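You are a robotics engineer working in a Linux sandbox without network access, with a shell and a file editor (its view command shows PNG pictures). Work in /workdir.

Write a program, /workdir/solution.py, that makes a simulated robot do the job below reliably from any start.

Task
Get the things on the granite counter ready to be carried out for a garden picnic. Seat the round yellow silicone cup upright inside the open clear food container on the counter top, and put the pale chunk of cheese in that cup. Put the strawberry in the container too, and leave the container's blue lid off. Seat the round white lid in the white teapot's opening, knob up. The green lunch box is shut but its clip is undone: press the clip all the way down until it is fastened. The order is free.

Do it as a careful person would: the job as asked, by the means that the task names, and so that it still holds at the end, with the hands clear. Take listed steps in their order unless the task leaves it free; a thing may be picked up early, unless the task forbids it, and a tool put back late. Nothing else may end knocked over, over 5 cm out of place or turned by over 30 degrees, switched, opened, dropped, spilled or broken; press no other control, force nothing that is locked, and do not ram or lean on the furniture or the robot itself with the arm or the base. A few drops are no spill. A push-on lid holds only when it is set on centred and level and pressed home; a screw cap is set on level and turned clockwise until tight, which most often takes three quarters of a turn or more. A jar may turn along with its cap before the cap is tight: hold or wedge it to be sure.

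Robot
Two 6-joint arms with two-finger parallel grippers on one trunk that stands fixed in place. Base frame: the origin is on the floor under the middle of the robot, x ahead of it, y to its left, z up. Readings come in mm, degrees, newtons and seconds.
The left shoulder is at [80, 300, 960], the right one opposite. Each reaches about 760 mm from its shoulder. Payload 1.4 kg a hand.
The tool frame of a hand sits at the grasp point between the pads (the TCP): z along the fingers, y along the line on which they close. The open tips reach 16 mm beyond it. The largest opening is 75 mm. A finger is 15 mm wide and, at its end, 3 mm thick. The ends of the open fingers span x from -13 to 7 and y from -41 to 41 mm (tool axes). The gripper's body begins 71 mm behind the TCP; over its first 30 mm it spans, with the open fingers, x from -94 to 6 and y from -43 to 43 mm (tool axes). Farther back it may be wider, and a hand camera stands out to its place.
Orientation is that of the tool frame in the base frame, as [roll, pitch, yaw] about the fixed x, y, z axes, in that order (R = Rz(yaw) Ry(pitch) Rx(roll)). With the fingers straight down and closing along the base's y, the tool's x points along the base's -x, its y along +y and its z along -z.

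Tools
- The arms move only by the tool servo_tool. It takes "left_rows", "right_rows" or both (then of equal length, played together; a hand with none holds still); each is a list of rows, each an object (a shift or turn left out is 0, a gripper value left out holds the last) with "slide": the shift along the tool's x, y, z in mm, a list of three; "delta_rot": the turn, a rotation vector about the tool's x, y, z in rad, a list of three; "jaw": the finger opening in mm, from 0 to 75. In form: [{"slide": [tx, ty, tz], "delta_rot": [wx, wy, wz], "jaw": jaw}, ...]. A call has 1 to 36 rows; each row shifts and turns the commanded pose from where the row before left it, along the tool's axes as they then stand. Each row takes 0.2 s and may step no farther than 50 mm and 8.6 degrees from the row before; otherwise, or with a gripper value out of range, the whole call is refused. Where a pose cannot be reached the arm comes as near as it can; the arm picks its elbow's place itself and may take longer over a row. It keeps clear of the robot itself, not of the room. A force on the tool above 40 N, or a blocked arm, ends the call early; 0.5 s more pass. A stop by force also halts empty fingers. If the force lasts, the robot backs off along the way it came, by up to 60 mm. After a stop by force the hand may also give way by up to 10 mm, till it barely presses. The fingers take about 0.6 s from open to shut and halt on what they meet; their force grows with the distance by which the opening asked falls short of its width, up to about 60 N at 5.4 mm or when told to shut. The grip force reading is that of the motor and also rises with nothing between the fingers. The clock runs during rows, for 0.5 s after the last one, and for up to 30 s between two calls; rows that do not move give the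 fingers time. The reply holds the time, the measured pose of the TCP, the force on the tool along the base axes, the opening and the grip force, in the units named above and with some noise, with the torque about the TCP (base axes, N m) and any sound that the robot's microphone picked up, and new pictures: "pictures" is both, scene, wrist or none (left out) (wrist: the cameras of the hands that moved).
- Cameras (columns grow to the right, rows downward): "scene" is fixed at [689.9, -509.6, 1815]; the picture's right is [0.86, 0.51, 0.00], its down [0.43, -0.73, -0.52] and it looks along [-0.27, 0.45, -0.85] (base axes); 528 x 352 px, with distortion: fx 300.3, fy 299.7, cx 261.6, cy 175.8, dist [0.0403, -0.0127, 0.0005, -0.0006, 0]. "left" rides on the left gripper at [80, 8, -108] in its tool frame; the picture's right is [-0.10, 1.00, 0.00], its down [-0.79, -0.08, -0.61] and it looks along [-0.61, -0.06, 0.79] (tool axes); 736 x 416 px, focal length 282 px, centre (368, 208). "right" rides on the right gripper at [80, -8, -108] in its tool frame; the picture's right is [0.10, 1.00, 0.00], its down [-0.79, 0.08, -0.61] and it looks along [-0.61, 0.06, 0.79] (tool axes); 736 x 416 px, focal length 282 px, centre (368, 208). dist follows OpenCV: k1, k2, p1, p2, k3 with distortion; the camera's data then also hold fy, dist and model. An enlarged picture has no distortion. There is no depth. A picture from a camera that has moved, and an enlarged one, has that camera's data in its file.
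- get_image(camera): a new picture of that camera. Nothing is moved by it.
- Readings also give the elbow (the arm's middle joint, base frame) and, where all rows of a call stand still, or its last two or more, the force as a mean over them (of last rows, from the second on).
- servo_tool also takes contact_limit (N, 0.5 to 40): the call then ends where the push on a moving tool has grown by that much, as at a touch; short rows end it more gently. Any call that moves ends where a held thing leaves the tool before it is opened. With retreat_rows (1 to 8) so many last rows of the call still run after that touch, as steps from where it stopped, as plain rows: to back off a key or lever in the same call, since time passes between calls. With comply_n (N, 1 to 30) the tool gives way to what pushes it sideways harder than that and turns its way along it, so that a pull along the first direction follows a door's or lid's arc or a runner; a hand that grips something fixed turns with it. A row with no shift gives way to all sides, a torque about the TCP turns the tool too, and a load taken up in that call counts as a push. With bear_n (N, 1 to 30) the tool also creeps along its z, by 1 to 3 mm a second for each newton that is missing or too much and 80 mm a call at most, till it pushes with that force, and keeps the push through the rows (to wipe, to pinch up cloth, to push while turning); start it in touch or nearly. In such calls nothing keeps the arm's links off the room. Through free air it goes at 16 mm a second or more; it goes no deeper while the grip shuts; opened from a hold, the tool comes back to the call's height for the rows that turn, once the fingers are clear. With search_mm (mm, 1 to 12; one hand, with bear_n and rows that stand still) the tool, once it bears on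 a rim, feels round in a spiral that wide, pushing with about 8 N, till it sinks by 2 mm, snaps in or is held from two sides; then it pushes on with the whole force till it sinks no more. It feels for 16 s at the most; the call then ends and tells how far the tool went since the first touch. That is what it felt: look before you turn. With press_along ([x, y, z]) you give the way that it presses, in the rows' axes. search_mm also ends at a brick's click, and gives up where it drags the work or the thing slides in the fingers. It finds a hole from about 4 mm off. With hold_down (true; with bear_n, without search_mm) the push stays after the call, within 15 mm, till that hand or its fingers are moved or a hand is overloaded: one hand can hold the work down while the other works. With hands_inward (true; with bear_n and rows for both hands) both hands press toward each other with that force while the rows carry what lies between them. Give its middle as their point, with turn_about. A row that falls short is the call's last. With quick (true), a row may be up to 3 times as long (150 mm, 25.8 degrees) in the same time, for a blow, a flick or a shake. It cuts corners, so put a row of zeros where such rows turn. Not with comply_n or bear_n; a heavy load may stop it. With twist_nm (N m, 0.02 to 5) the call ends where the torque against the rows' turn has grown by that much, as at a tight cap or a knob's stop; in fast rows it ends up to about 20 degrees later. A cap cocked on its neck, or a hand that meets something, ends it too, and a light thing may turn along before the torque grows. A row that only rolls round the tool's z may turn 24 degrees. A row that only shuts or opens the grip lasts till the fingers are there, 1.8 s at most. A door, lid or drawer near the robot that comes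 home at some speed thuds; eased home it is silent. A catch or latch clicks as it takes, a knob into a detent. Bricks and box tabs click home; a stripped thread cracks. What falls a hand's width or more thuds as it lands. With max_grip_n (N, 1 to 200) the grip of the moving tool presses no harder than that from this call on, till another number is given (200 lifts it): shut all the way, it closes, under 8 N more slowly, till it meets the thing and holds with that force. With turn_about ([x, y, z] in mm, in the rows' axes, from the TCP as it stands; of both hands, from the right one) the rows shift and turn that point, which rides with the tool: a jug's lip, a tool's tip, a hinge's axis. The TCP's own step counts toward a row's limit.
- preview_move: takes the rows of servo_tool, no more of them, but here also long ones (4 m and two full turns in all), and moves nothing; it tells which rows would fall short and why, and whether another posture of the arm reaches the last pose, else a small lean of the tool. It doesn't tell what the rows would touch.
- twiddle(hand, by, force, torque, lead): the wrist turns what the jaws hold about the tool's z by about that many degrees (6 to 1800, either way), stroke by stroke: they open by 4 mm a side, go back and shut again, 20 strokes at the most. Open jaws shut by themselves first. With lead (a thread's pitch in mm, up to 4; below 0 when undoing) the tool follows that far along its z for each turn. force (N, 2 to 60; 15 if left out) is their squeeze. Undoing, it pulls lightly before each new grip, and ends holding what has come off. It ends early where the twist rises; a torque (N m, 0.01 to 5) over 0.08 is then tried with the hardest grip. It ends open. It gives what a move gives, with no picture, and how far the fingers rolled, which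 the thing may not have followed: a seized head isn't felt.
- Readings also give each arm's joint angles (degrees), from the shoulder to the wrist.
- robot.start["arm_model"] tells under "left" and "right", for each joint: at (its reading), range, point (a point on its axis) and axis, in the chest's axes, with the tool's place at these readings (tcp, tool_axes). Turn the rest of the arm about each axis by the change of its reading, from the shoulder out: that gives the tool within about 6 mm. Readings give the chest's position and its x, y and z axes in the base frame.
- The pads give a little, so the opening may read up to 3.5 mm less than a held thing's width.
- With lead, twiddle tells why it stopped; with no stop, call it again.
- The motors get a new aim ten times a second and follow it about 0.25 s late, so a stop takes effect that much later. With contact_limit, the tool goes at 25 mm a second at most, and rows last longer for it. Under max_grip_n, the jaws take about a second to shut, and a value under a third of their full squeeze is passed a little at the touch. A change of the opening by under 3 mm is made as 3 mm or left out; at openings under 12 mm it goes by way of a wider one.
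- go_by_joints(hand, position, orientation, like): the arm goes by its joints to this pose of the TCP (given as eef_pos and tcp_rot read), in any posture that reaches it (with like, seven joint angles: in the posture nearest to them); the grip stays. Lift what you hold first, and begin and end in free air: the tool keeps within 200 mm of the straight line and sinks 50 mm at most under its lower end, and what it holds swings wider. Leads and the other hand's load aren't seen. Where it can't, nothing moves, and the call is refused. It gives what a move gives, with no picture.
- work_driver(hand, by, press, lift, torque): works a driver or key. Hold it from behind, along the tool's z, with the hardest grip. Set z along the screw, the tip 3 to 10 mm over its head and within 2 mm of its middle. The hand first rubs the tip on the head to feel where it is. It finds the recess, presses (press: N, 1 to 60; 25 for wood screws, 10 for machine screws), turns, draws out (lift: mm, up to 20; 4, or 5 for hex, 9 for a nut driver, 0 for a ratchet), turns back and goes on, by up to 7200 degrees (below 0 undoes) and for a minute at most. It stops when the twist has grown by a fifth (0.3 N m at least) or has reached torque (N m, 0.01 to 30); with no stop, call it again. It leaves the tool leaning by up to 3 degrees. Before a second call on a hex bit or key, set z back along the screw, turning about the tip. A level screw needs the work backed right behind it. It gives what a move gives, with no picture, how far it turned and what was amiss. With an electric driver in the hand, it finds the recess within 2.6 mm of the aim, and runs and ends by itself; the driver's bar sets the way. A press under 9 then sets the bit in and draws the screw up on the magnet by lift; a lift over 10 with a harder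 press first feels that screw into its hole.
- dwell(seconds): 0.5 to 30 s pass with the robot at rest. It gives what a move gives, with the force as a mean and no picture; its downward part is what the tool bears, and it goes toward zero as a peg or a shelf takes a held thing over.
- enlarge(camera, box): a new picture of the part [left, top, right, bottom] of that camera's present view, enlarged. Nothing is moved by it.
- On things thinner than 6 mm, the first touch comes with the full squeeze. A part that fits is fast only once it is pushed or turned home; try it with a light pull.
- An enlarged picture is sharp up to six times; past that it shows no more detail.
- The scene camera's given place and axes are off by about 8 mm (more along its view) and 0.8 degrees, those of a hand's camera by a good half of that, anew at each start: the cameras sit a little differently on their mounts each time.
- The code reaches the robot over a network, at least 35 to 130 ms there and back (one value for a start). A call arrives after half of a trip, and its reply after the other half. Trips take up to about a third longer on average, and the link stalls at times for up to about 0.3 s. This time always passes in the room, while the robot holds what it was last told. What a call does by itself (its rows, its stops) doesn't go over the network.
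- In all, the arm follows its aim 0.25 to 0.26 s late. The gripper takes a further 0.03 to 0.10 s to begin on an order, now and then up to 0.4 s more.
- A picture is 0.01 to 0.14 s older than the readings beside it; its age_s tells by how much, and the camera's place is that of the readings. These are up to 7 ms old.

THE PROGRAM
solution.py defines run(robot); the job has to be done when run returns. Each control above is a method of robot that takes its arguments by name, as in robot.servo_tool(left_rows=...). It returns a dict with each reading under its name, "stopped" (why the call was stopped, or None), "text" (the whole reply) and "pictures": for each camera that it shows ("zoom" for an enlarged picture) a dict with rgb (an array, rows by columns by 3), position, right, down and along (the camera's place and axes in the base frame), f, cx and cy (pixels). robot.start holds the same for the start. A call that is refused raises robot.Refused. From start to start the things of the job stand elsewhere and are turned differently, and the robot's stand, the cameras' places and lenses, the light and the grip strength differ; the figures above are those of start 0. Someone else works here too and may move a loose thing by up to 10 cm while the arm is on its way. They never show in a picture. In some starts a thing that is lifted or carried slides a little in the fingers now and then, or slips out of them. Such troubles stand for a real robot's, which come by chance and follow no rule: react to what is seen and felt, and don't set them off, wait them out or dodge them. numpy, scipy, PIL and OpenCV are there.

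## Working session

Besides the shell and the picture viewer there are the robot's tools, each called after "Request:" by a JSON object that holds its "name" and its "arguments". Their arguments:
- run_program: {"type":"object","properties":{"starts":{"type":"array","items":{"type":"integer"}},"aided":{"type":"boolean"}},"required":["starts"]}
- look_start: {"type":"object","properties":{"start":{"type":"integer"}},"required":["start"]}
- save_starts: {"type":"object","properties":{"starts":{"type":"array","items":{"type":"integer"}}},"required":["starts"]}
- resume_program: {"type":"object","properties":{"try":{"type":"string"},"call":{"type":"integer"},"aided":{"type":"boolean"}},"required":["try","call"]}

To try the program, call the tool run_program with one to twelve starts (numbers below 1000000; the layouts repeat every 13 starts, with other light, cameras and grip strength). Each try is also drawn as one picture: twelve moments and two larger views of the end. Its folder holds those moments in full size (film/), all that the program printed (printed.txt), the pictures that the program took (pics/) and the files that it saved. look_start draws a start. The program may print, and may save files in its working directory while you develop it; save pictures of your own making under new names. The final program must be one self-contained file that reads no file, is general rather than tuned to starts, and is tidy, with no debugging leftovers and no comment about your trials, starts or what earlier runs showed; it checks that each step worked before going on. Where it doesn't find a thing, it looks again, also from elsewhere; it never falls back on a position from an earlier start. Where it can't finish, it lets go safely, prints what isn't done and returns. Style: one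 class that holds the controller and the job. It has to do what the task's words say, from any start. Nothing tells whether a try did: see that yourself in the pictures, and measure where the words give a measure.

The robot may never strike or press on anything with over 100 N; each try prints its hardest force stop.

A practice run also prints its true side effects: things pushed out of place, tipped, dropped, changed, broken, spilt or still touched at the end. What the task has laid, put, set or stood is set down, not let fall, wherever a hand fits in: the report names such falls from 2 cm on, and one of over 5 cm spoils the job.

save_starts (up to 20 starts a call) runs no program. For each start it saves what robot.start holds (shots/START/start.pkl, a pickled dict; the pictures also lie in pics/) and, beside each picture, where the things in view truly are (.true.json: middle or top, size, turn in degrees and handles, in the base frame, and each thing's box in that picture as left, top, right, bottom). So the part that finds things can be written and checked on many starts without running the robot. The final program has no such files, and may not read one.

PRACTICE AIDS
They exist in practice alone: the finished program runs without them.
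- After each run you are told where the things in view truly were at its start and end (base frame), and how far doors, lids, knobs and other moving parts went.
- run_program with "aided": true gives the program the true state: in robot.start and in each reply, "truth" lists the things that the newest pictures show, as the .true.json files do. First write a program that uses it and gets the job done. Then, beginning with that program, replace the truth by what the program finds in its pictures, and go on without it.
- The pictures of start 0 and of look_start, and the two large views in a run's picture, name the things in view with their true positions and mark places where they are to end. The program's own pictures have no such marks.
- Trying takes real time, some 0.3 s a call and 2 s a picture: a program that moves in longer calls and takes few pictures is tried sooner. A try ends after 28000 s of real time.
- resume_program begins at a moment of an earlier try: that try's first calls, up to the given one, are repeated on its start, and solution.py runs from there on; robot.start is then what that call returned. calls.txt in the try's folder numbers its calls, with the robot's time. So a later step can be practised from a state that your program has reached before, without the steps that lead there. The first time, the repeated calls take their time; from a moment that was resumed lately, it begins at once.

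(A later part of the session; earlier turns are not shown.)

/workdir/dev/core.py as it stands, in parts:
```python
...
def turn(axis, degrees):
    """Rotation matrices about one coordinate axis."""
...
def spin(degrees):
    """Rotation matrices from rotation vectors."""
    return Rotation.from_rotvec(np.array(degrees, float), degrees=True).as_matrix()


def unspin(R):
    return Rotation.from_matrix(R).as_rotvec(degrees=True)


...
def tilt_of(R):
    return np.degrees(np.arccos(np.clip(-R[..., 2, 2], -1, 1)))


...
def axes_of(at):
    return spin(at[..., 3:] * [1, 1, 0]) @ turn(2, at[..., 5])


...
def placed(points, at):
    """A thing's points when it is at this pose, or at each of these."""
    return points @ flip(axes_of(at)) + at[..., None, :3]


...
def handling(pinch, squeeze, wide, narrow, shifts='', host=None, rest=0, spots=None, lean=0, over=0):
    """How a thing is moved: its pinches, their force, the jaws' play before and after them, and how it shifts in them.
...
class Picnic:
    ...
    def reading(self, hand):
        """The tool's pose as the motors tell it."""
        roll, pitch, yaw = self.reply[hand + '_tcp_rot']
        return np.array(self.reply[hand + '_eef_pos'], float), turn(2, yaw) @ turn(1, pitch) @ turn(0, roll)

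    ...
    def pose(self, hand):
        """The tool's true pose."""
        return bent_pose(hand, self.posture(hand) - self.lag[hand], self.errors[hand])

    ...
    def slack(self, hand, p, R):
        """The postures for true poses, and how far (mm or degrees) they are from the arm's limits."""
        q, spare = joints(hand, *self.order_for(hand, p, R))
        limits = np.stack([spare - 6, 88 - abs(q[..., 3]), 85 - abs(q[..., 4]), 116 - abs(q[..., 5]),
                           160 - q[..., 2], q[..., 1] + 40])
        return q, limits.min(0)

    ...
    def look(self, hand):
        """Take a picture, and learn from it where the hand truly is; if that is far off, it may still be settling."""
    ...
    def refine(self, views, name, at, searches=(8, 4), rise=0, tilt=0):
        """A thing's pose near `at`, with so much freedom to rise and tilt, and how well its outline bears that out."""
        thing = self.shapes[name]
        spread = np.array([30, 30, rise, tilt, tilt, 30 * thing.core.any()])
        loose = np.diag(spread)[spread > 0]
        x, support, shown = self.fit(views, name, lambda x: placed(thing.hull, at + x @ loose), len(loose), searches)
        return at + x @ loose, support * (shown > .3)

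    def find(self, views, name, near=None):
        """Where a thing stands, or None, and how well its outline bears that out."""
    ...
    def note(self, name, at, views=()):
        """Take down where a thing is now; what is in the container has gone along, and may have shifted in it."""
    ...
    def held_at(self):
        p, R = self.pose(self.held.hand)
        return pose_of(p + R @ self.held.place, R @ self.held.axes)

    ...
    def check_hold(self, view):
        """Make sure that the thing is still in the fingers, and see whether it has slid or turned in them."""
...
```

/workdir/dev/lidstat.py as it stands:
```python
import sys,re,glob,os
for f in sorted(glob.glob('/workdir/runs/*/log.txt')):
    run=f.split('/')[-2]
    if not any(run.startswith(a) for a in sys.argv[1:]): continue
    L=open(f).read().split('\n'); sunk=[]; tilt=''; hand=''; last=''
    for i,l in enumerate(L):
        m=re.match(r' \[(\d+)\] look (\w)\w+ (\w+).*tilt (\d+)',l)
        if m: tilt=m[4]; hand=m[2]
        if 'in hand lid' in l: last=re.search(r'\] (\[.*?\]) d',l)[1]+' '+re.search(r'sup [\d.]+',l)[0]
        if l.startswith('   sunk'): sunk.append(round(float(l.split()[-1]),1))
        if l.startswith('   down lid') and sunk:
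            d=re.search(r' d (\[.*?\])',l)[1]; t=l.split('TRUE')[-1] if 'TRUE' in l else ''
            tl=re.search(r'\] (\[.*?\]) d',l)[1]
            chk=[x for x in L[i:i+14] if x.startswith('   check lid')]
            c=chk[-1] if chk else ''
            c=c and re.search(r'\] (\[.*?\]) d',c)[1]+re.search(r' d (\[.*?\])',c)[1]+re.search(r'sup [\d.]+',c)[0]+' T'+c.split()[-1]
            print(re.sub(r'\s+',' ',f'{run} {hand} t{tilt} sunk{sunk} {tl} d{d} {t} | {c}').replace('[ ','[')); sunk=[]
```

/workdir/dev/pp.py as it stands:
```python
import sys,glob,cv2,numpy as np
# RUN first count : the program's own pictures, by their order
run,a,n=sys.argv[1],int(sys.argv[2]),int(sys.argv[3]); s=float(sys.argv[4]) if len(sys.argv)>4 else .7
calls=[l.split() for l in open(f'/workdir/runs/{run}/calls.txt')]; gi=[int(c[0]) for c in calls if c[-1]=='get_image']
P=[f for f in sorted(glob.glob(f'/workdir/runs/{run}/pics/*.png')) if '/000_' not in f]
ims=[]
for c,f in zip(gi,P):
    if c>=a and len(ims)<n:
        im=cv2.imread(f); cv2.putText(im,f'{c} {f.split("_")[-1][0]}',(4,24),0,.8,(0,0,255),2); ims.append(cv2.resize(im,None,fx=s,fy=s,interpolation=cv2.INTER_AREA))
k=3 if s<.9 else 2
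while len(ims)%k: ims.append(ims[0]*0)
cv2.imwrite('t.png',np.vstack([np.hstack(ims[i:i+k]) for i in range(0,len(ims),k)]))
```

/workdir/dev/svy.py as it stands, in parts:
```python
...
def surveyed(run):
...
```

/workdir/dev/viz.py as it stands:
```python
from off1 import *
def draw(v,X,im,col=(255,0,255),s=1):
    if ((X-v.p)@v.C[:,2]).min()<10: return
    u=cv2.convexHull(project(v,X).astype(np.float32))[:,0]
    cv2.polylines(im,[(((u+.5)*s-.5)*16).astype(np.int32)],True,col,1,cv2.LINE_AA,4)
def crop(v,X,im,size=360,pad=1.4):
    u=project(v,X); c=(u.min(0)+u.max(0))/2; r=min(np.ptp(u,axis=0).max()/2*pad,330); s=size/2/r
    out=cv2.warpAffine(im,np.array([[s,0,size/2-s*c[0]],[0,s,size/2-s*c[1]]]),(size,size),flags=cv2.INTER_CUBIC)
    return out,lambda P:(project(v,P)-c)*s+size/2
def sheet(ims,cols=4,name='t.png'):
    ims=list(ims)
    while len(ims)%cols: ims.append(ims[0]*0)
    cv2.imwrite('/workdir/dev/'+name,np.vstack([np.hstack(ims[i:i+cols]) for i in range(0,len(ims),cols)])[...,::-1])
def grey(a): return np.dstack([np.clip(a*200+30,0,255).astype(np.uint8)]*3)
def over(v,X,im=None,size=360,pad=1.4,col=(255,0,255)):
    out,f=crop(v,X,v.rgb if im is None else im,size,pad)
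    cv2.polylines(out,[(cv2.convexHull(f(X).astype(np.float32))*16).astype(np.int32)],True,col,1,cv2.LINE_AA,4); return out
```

```bash
cd /workdir/dev
cat > rp.py <<'E'
from viz import *
from PIL import Image
import glob,json,pickle
def pictures(run):
    calls=[l.split() for l in open(f'/workdir/runs/{run}/calls.txt')]; gi=[int(c[0]) for c in calls if c[-1]=='get_image']
    P=[f for f in sorted(glob.glob(f'/workdir/runs/{run}/pics/*.png')) if '/000_' not in f]
    return dict(zip(gi,P))
def load(f):
    j=json.load(open(f[:-3]+'json')); j['rgb']=np.array(Image.open(f))[...,:3]; return f.split('_')[-1][:-4],j
class Off(Picnic):
    def __init__(s,run,twin):
        super().__init__(SimpleNamespace(start={})); d=pickle.load(open(f'/workdir/runs/{twin}/surveyed.pkl','rb')); d.pop('n'); s.__dict__.update(d)
        s.P=pictures(run); s.nom={}; L={n:r for n,_,_,r in pickle.load(open(f'/workdir/runs/{twin}/log.pkl','rb'))[1]}
        for n,f in pictures(twin).items():
            h,j=load(f)
            if h not in s.nom:
                s.reply=L[n]; p,R=s.reading(h); s.nom[h]=(R.T@(j['position']-p),R.T@np.c_[j['right'],j['down'],j['along']])
        s.reply=dict(L[32])
    def play(s,*a,**k): return True
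    def debug(s,*a): pass
    def see(s,n,gap):
        h,j=load(s.P[n]); o,C=s.nom[h]; R=spin(unspin(np.c_[j['right'],j['down'],j['along']]@C.T)); p=j['position']-R@o
        s.reply.update({h+'_eef_pos':p,h+'_tcp_rot':Rotation.from_matrix(R).as_euler('xyz',degrees=True),h+'_finger_gap':gap,h+'_gripper_force':27})
        s.snap=lambda hand:j; s.lag[h]*=0; return s.look(h)
np.set_printoptions(suppress=True,precision=1,linewidth=190)
E
cat > r1.py <<'E'
from rp import *
import sys
c=Off('084_start112','085_start112'); print(c.at['teapot'],c.at['lid'])
at=c.at['lid'].copy()
for n in (34,38):
    v=c.see(n,44); at2,s=c.find([v],'lid',at); print(n,v.sure,at2,round(s,2),'tcp',c.pose('right')[0],tilt_of(c.pose('right')[1]).round())
how=c.handling['lid']; k=25
def hold():
    R=how.pinch.R[k]; c.held=SimpleNamespace(name='lid',hand='right',place=-how.pinch.p[k]@R,axes=R.T,width=20,support=0,out=how.pinch.out[k]@R,down=-UP@R*[1,0,1])
c.at.pop('lid'); ims=[]
for n in (43,45,48,51,53,56,68,71,73,75,98,100,103,106):
    if n in(43,98): hold()
    v=c.see(n,18.7 if n not in(48,68,103) else 12)
    if v.hand=='left':
        print(n,'teapot',*c.find([v],'teapot',c.at['teapot'])); continue
    c.check_hold(v); p,R=c.pose('right'); a=c.held_at()
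    goal=np.r_[c.at['teapot'][:2],1024.5,0,0,a[5]]; Rg=axes_of(goal)@c.held.axes.T; q,sl=c.slack('right',goal[:3]-Rg@c.held.place,Rg)
    print(n,v.sure,'tilt',tilt_of(R).round(),'lid',a,round(c.held.support,2),'goal tilt',tilt_of(Rg).round(),'slack',sl.round(1),q)
    ims.append(over(v,placed(THINGS['lid'].hull,a),size=330))
sheet(ims,4)
E
PYTHONPATH=. python3 r1.py
```

```text
Traceback (most recent call last):
  File "/workdir/dev/r1.py", line 1, in <module>
    from rp import *
  File "/workdir/dev/rp.py", line 1, in <module>
    from viz import *
  File "/workdir/dev/viz.py", line 1, in <module>
    from off1 import *
  File "/workdir/dev/off1.py", line 2, in <module>
    from core import *
  File "/workdir/dev/core.py", line 5, in <module>
    import cv2
ModuleNotFoundError: No module named 'cv2'
```

View /workdir/dev/t.png

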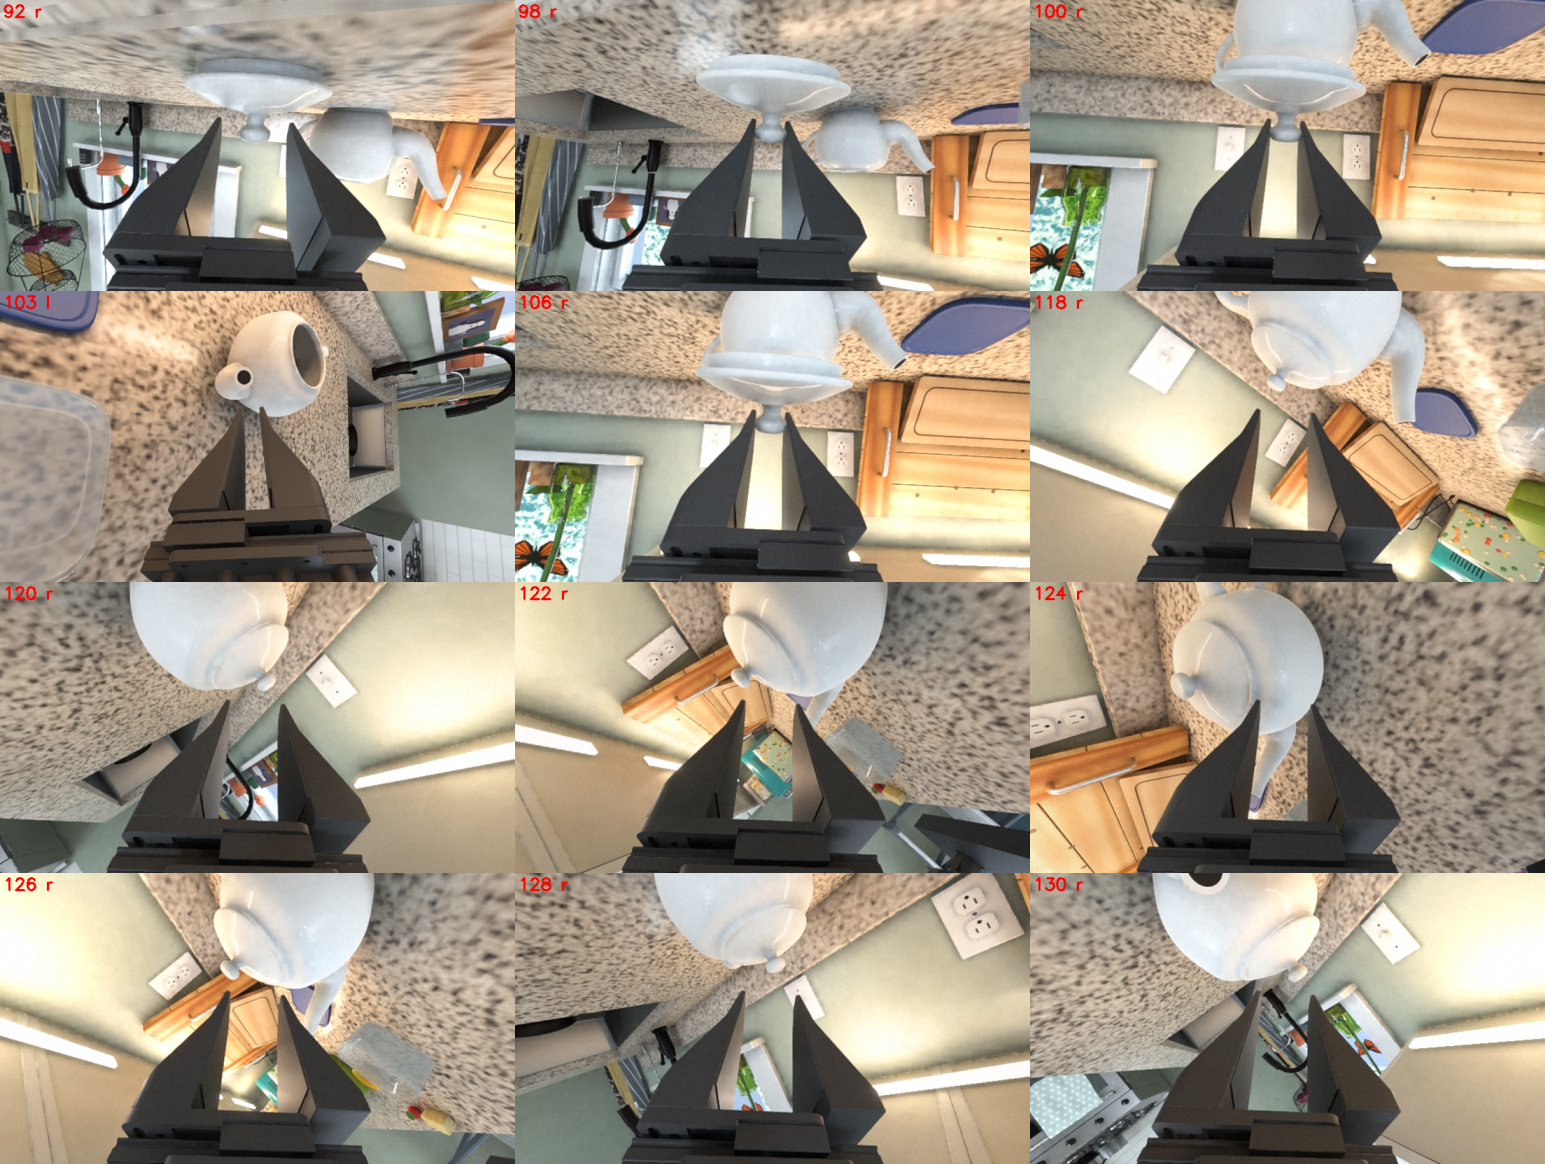

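```bash
cd /workdir/dev; python3 r1.py
```

```text
Traceback (most recent call last):
  File "/workdir/dev/r1.py", line 3, in <module>
    c=Off('084_start112','085_start112'); print(c.at['teapot'],c.at['lid'])
  File "/workdir/dev/rp.py", line 17, in __init__
    s.reply=L[n]; p,R=s.reading(h); s.nom[h]=(R.T@(j['position']-p),R.T@np.c_[j['right'],j['down'],j['along']])
                      ~~~~~~~~~^^^
  File "/workdir/dev/core.py", line 318, in reading
    roll, pitch, yaw = self.reply[hand + '_tcp_rot']
                       ~~~~~~~~~~^^^^^^^^^^^^^^^^^^^
KeyError: 'left_tcp_rot'
```

View /workdir/dev/t.png

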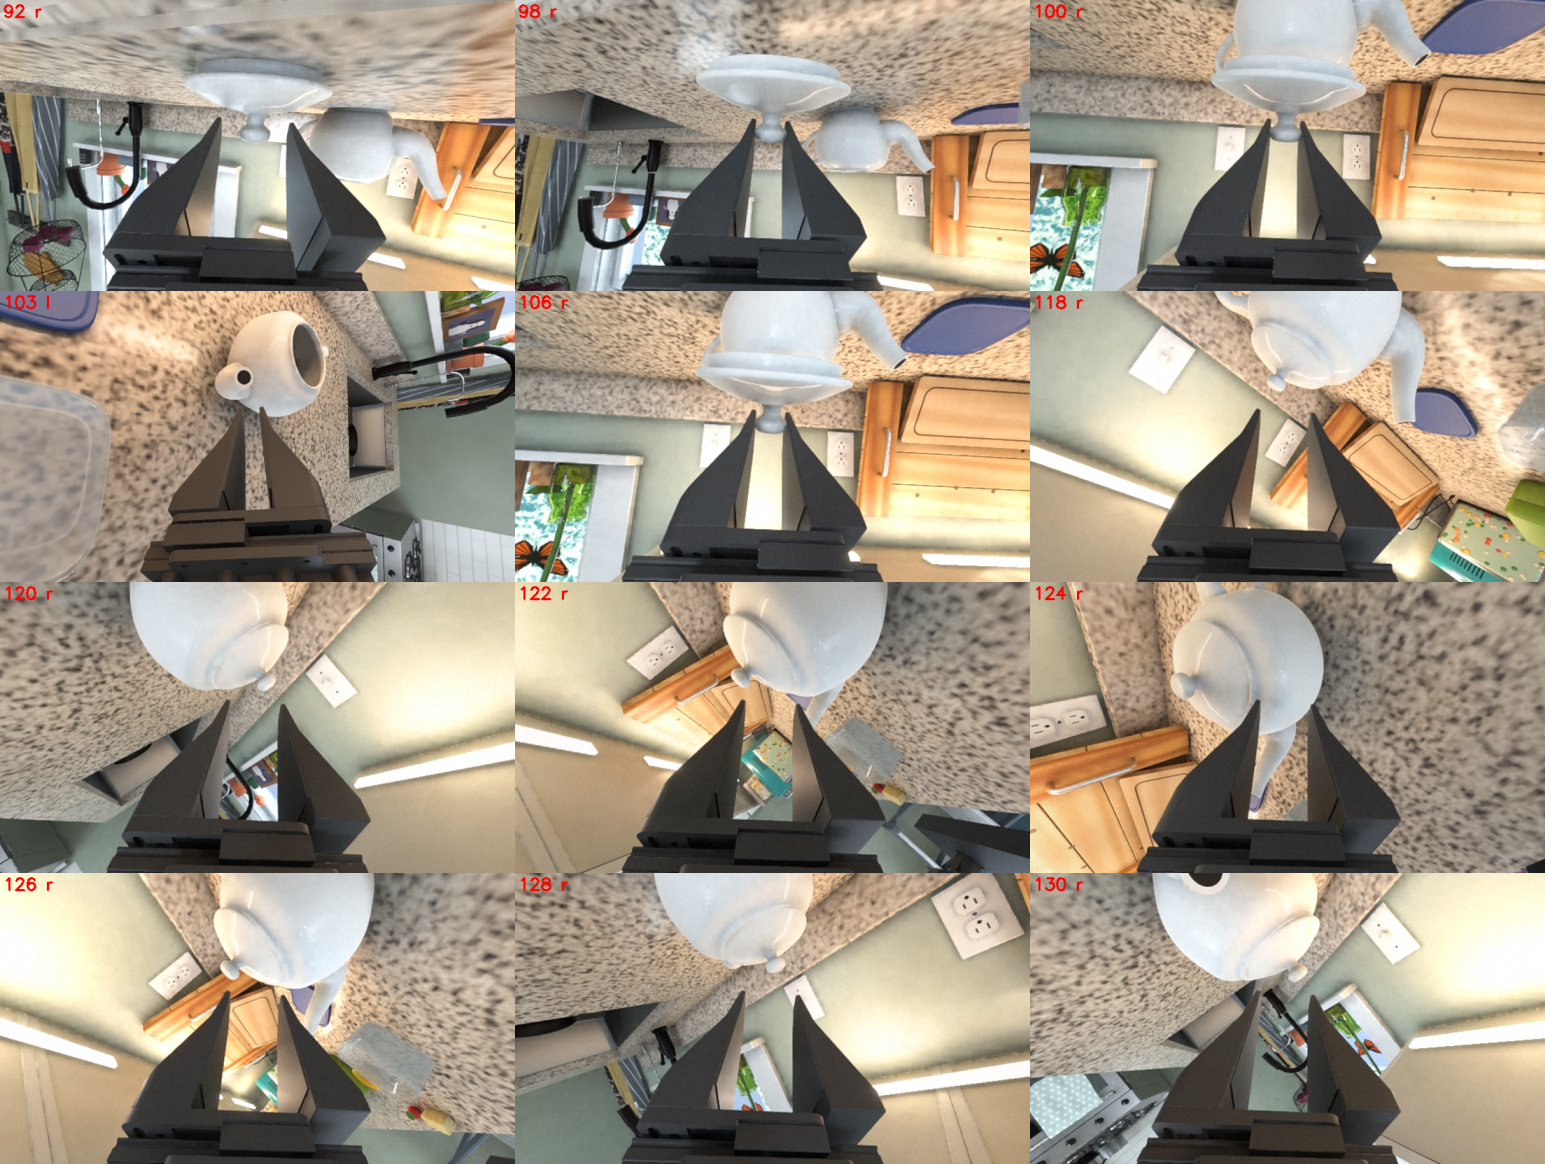

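```bash
cd /workdir/dev; sed -i 's/s.reply=L\[n\]; p,R/s.reply=L[n-1]; p,R/' rp.py; python3 r1.py
```

```text
[ 690.  -289.9  914.     0.     0.   297. ] [ 505.5 -332.8  914.     0.     0.     0. ]
34 True [ 505.8 -333.   914.     0.     0.     0. ] 0.74 tcp [ 444.5 -336.9 1024.8] 41.0
38 True [ 507.3 -332.7  914.     0.     0.     0. ] 0.51 tcp [ 499.1 -331.2  956.5] 61.0
   hold [-1.8  0.3  1.7 -0.3  0.8 -0.1  0. ]
43 True tilt 43.0 lid [ 437.2 -329.4  987.     0.1   17.5 -179.3] 0.8 goal tilt 61.0 slack 25.1 [ 0.9 38.1 53.8 26.  -0.8  0. ]
   hold [ 0.1  0.4 -0.3  0.5  0.8 -0.4  0. ]
45 True tilt 45.0 lid [ 584.  -294.  1069.    -0.9   16.3 -178.9] 0.79 goal tilt 62.0 slack 29.5 [ 0.6 36.9 56.6 23.5 -1.9  0.1]
48 teapot [ 689.9 -289.7  914.     0.     0.   297. ] 0.6441215064358873
   hold [ 1.1 -1.1 -1.   0.2 -1.   0.1  0. ]
51 True tilt 45.0 lid [ 576.6 -296.2 1064.4   -0.3   16.8  179.3] 0.79 goal tilt 62.0 slack 29.5 [ 1.1 36.8 56.6 23.5  0.   1.1]
   hold [ 3.1  0.1  1.4 -0.2 -8.1 -0.3  0. ]
53 True tilt 57.0 lid [ 687.7 -288.1 1046.2    0.5   -3.9 -178.7] 0.61 goal tilt 53.0 slack -6.1 [ 0.4 56.4 13.8 54.9 -2.1  0.1]
   hold [ 0.6  0.1 -0.9  0.   1.1  0.4  0. ]
56 True tilt 54.0 lid [ 685.3 -288.6 1032.9    0.6    0.1 -178.8] 0.79 goal tilt 55.0 slack -4.1 [ 0.3 51.8 23.6 48.6 -1.9 -0. ]
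68 teapot [ 690.2 -289.9  914.     0.     0.   297. ] 0.6883355756268068
   hold [-0.5 -0.8  1.4  0.   0.4  0.4  0. ]
71 True tilt 41.0 lid [ 368.6 -386.1  958.4    0.1   14.   175.5] 0.79 goal tilt 55.0 slack -1.9 [ 1.9 49.5 28.2 46.2  3.7  3.4]
   hold [-0.4 -0.   1.8  0.8  0.1 -0.8  0. ]
73 True tilt 60.0 lid [ 437.9 -387.8  949.    -1.6   -5.1  176.7] 0.79 goal tilt 55.0 slack -1.9 [ 1.6 49.4 28.2 46.1  2.6  2.7]
   hold [-0.1  0.1  0.2  0.  -0.8 -0.2  0. ]
75 True tilt 57.0 lid [ 438.  -386.1  929.9   -0.7   -3.2  176.9] 0.77 goal tilt 54.0 slack -5.0 [ 1.5 52.9 21.  50.8  2.2  2.8]
   hold [ 0.3 -0.1 -0.5  0.1  0.9 -0.3  0. ]
98 True tilt 43.0 lid [ 371.4 -361.3  987.3    6.8   16.6  160.2] 0.65 goal tilt 61.0 slack 10.8 [ 5.7 43.8 43.1 33.5 21.  13.3]
   hold [ 0.1  0.6 -0.9  0.3  1.1 -0.3  0. ]
100 True tilt 46.0 lid [ 584.  -298.3 1072.9    0.1   16.3  179.4] 0.84 goal tilt 62.0 slack 27.2 [ 0.9 37.8 55.1 23.7 -0.5  0.9]
103 teapot [ 690.3 -289.9  914.     0.     0.   297. ] 0.7020966086777675
   hold [ 1.2 -1.   1.4  0.1  9.3  0.8  0. ]
106 True tilt 44.0 lid [ 570.7 -298.3 1067.4    0.8   27.   178.8] 0.84 goal tilt 71.0 slack 63.4 [ 1.3 30.7 73.9  2.7  0.7  0.2]
```

```bash
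cd /workdir/dev; cat > r2.py <<'E'
from rp import *
import sys,time
ims=[]; sets=[]
for st,pot,groups in ((112,None,[(118,120,122),(126,128,130)]),(122,(48,74),[(66,69,72)])):
    c=Off(f'084_start{st}',f'085_start{st}'); c.at.pop('lid')
    print([n for n in c.P if 60<n<200])
    if pot:
        v=c.see(48,12); at,s=c.find([v],'teapot',c.at['teapot']); c.note('teapot',at,[v]); print('pot',at,s)
    pot=c.at['teapot']; seat=np.r_[pot[:3]+109*UP,0,0,0]; c.at['lid']=seat.copy()
    for g in groups:
        views=[]
        for n in g:
            views.append(c.see(n,33 if 'right' in c.P[n] else 12))
            seen,s=c.refine(views[-1:],'teapot',pot,rise=5); print(n,views[-1].sure,'pot',(seen-pot)[:3],round(s,2))
            if s>.35: views[-1].p=views[-1].p+pot[:3]-seen[:3]
            if len(views)>1:
                at,s=c.refine(views,'lid',seat,(6,4),rise=3,tilt=5); print('   lid',at-seat,round(s,2))
        t=time.time(); fits=[]
        for lean in (7,16):
            for R in turn(2,np.arange(0,360,45)):
                guess=seat+np.r_[R@[lean*.7,0,2],R@[0,-lean,0]]
                fits.append(c.refine(views,'lid',guess,(6,4),rise=3,tilt=5))
        print(time.time()-t)
        fits.sort(key=lambda f:-f[1])
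        for a,s in fits[:6]: print('      ',a-seat,round(s,2))
        for v in views:
            im,f=crop(v,placed(THINGS['lid'].hull,seat),v.rgb,380,1.7)
            for a,col in ((at,(0,255,255)),(fits[0][0],(255,0,255))):
                cv2.polylines(im,[(cv2.convexHull(f(placed(THINGS['lid'].hull,a)).astype(np.float32))*16).astype(np.int32)],True,col,1,cv2.LINE_AA,4)
                cv2.circle(im,tuple(f(placed(np.array([[0,0,35.]]),a))[0].astype(int).tolist()),3,col,-1)
            ims.append(im)
sheet(ims,3)
E
python3 r2.py
```

```text
[68, 71, 73, 75, 81, 83, 85, 92, 98, 100, 103, 106, 118, 120, 122, 124, 126, 128, 130, 132, 141, 143, 146, 149, 161, 163, 165, 167, 169, 171, 173, 175, 177, 179, 182, 184, 186, 188, 190, 193, 195, 197, 199]
118 True pot [ 1.3 -1.2 -0.3] 0.0
120 True pot [ 0.8 -1.   0.5] 0.87
   lid [ 5.5 -1.6  0.7  0.4 -4.6  0. ] 0.72
122 True pot [ 0.8 -1.5 -0.1] 0.58
   lid [ 4.9 -1.3  1.   0.7 -4.3  0. ] 0.74
1.1781067848205566
       [ 4.6 -1.3  1.   0.7 -4.9  0. ] 0.75
       [ 3.8 -0.8  0.9 -0.2 -6.3  0. ] 0.74
       [ 3.8 -1.1  0.9  0.2 -6.2  0. ] 0.74
       [ 5.  -1.4  1.   0.8 -4.2  0. ] 0.74
       [ 4.9 -1.3  1.   0.7 -4.4  0. ] 0.74
       [ 3.6 -1.1  0.8  0.1 -6.8  0. ] 0.72
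126 True pot [ 1.  -1.5 -0.2] 0.63
128 True pot [ 0.8 -1.   0.2] 0.0
   lid [ 4.4  0.3  2.  -1.4 -2.6  0. ] 0.68
130 True pot [ 0.8 -1.4  0.2] 0.86
   lid [ 3.3 -0.7  1.1  1.5 -5.8  0. ] 0.64
1.2792878150939941
       [ 3.5 -0.3  1.2  0.5 -5.7  0. ] 0.62
       [ 3.5 -0.4  1.3  0.5 -5.6  0. ] 0.62
       [ 3.4 -0.8  1.2  1.3 -5.6  0. ] 0.62
       [ 3.  -0.7  1.2  1.1 -6.2  0. ] 0.62
       [ 3.6 -0.4  1.2  0.3 -5.5  0. ] 0.61
       [ 3.5 -0.2  1.3 -0.2 -5.5  0. ] 0.6
[66, 69, 72, 74, 76, 79, 82, 84, 86, 89, 91, 93, 95, 97, 99, 102, 104, 106, 108, 110, 112, 115, 117, 119, 121, 123, 126, 128, 130, 132, 134, 136, 139, 141, 143, 145, 147, 150, 152, 154, 156, 158, 160, 163, 165, 167, 169, 171, 174, 176, 178, 180, 182, 184, 187, 189, 191, 193, 195, 198]
pot [ 607.3 -211.2  914.     0.     0.   273. ] 0.635318888846976
66 True pot [ 0.8  0.1 -1.1] 0.61
69 True pot [ 0.  -0.4  0.1] 0.59
   lid [ 0.3 -0.4 -0.   2.4 -4.8  0. ] 0.2
72 True pot [-0.   0.3 -0.1] 0.84
   lid [ 0.8 -0.7  0.3  0.9 -7.2  0. ] 0.14
1.162393569946289
       [ 13.6   2.4   3.5   3.1 -21.7   0. ] 0.58
       [ 13.6   2.3   3.5   3.2 -21.8   0. ] 0.54
       [ 10.3   1.1   7.6   1.4 -11.6   0. ] 0.32
       [ 10.3   1.4   7.    2.8 -12.1   0. ] 0.3
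       [ 11.2   0.1   8.    1.5 -12.4   0. ] 0.27
       [  9.1   0.3   6.5   1.9 -10.4   0. ] 0.26
```

View /workdir/dev/t.png

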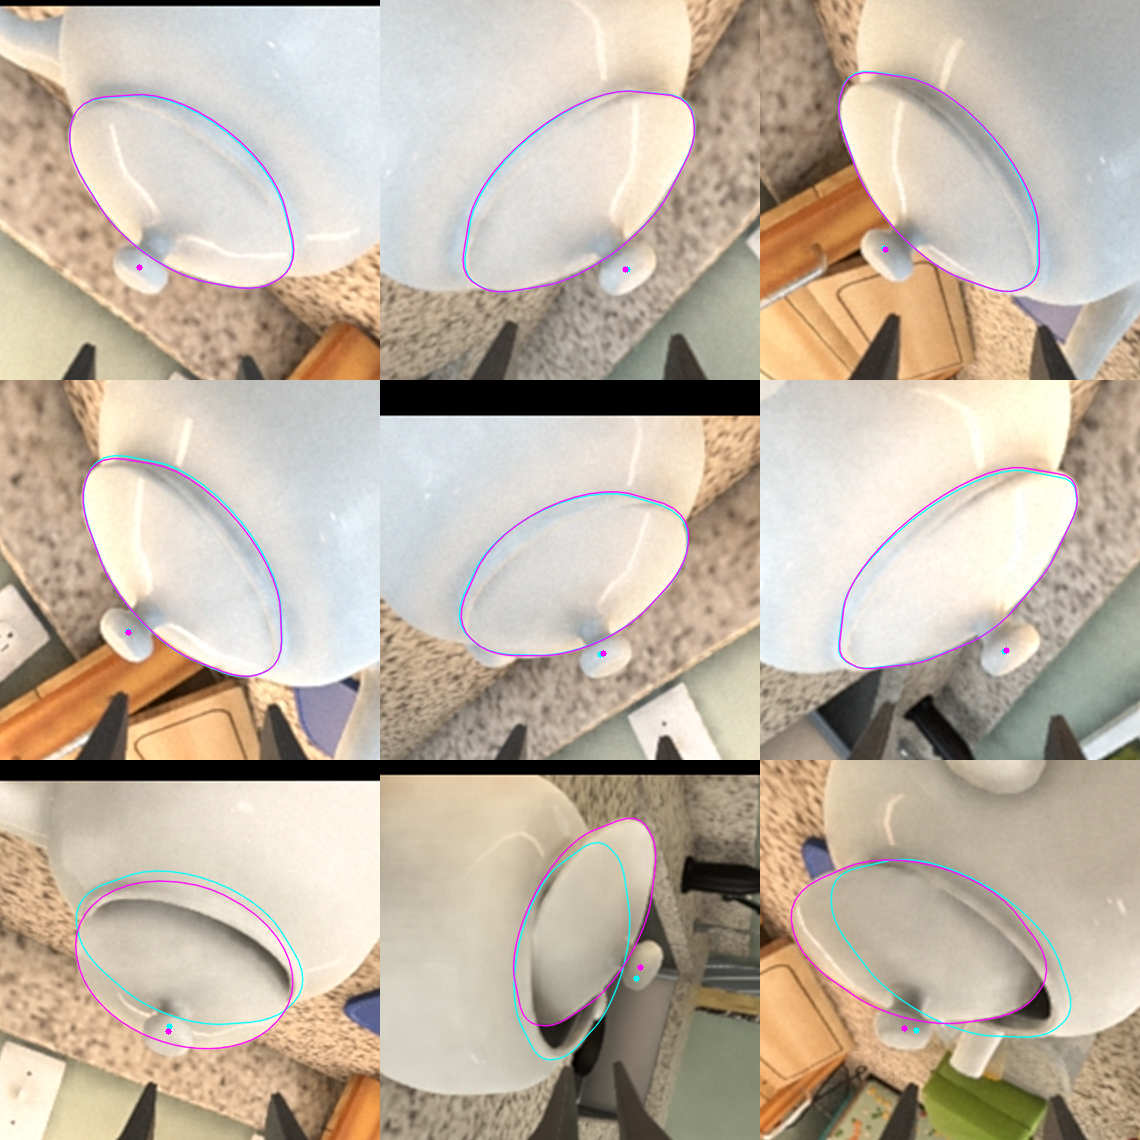

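```bash
cd /workdir/dev; python3 - <<'E'
import subprocess,shutil
shutil.copy('t.png','t2.png')
subprocess.run('python3 pp.py 084_start112 132 9 .7',shell=True); shutil.copy('t.png','t1.png'); shutil.copy('t2.png','t.png')
E
sed -n 130,175p ../runs/084_start112/calls.txt | tr '\n' ';'
```

```text
130 263.3 s get_image;131 269.3 s servo_tool;132 269.3 s get_image;133 272.8 s servo_tool;134 273.6 s servo_tool;135 275.8 s servo_tool;136 276.8 s servo_tool;137 279.1 s servo_tool;138 281.3 s servo_tool;139 282.2 s servo_tool;140 284.8 s servo_tool;141 284.9 s get_image;142 287.1 s servo_tool;143 287.2 s get_image;144 291.1 s servo_tool;145 298.1 s servo_tool;146 298.2 s get_image;147 306.0 s servo_tool;148 309.0 s servo_tool;149 309.1 s get_image;150 312.6 s servo_tool;151 313.4 s servo_tool;152 314.1 s servo_tool;153 314.9 s servo_tool;154 322.7 s servo_tool;155 328.4 s servo_tool;156 330.0 s servo_tool;157 330.9 s servo_tool;158 331.9 s servo_tool;159 333.5 s servo_tool;160 336.0 s servo_tool;161 336.0 s get_image;162 341.1 s servo_tool;163 341.2 s get_image;164 348.1 s servo_tool;165 348.1 s get_image;166 352.0 s servo_tool;167 352.1 s get_image;168 355.3 s servo_tool;169 355.3 s get_image;170 361.1 s servo_tool;171 361.1 s get_image;172 363.9 s servo_tool;173 364.0 s get_image;174 368.2 s servo_tool;175 368.3 s get_image;
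```

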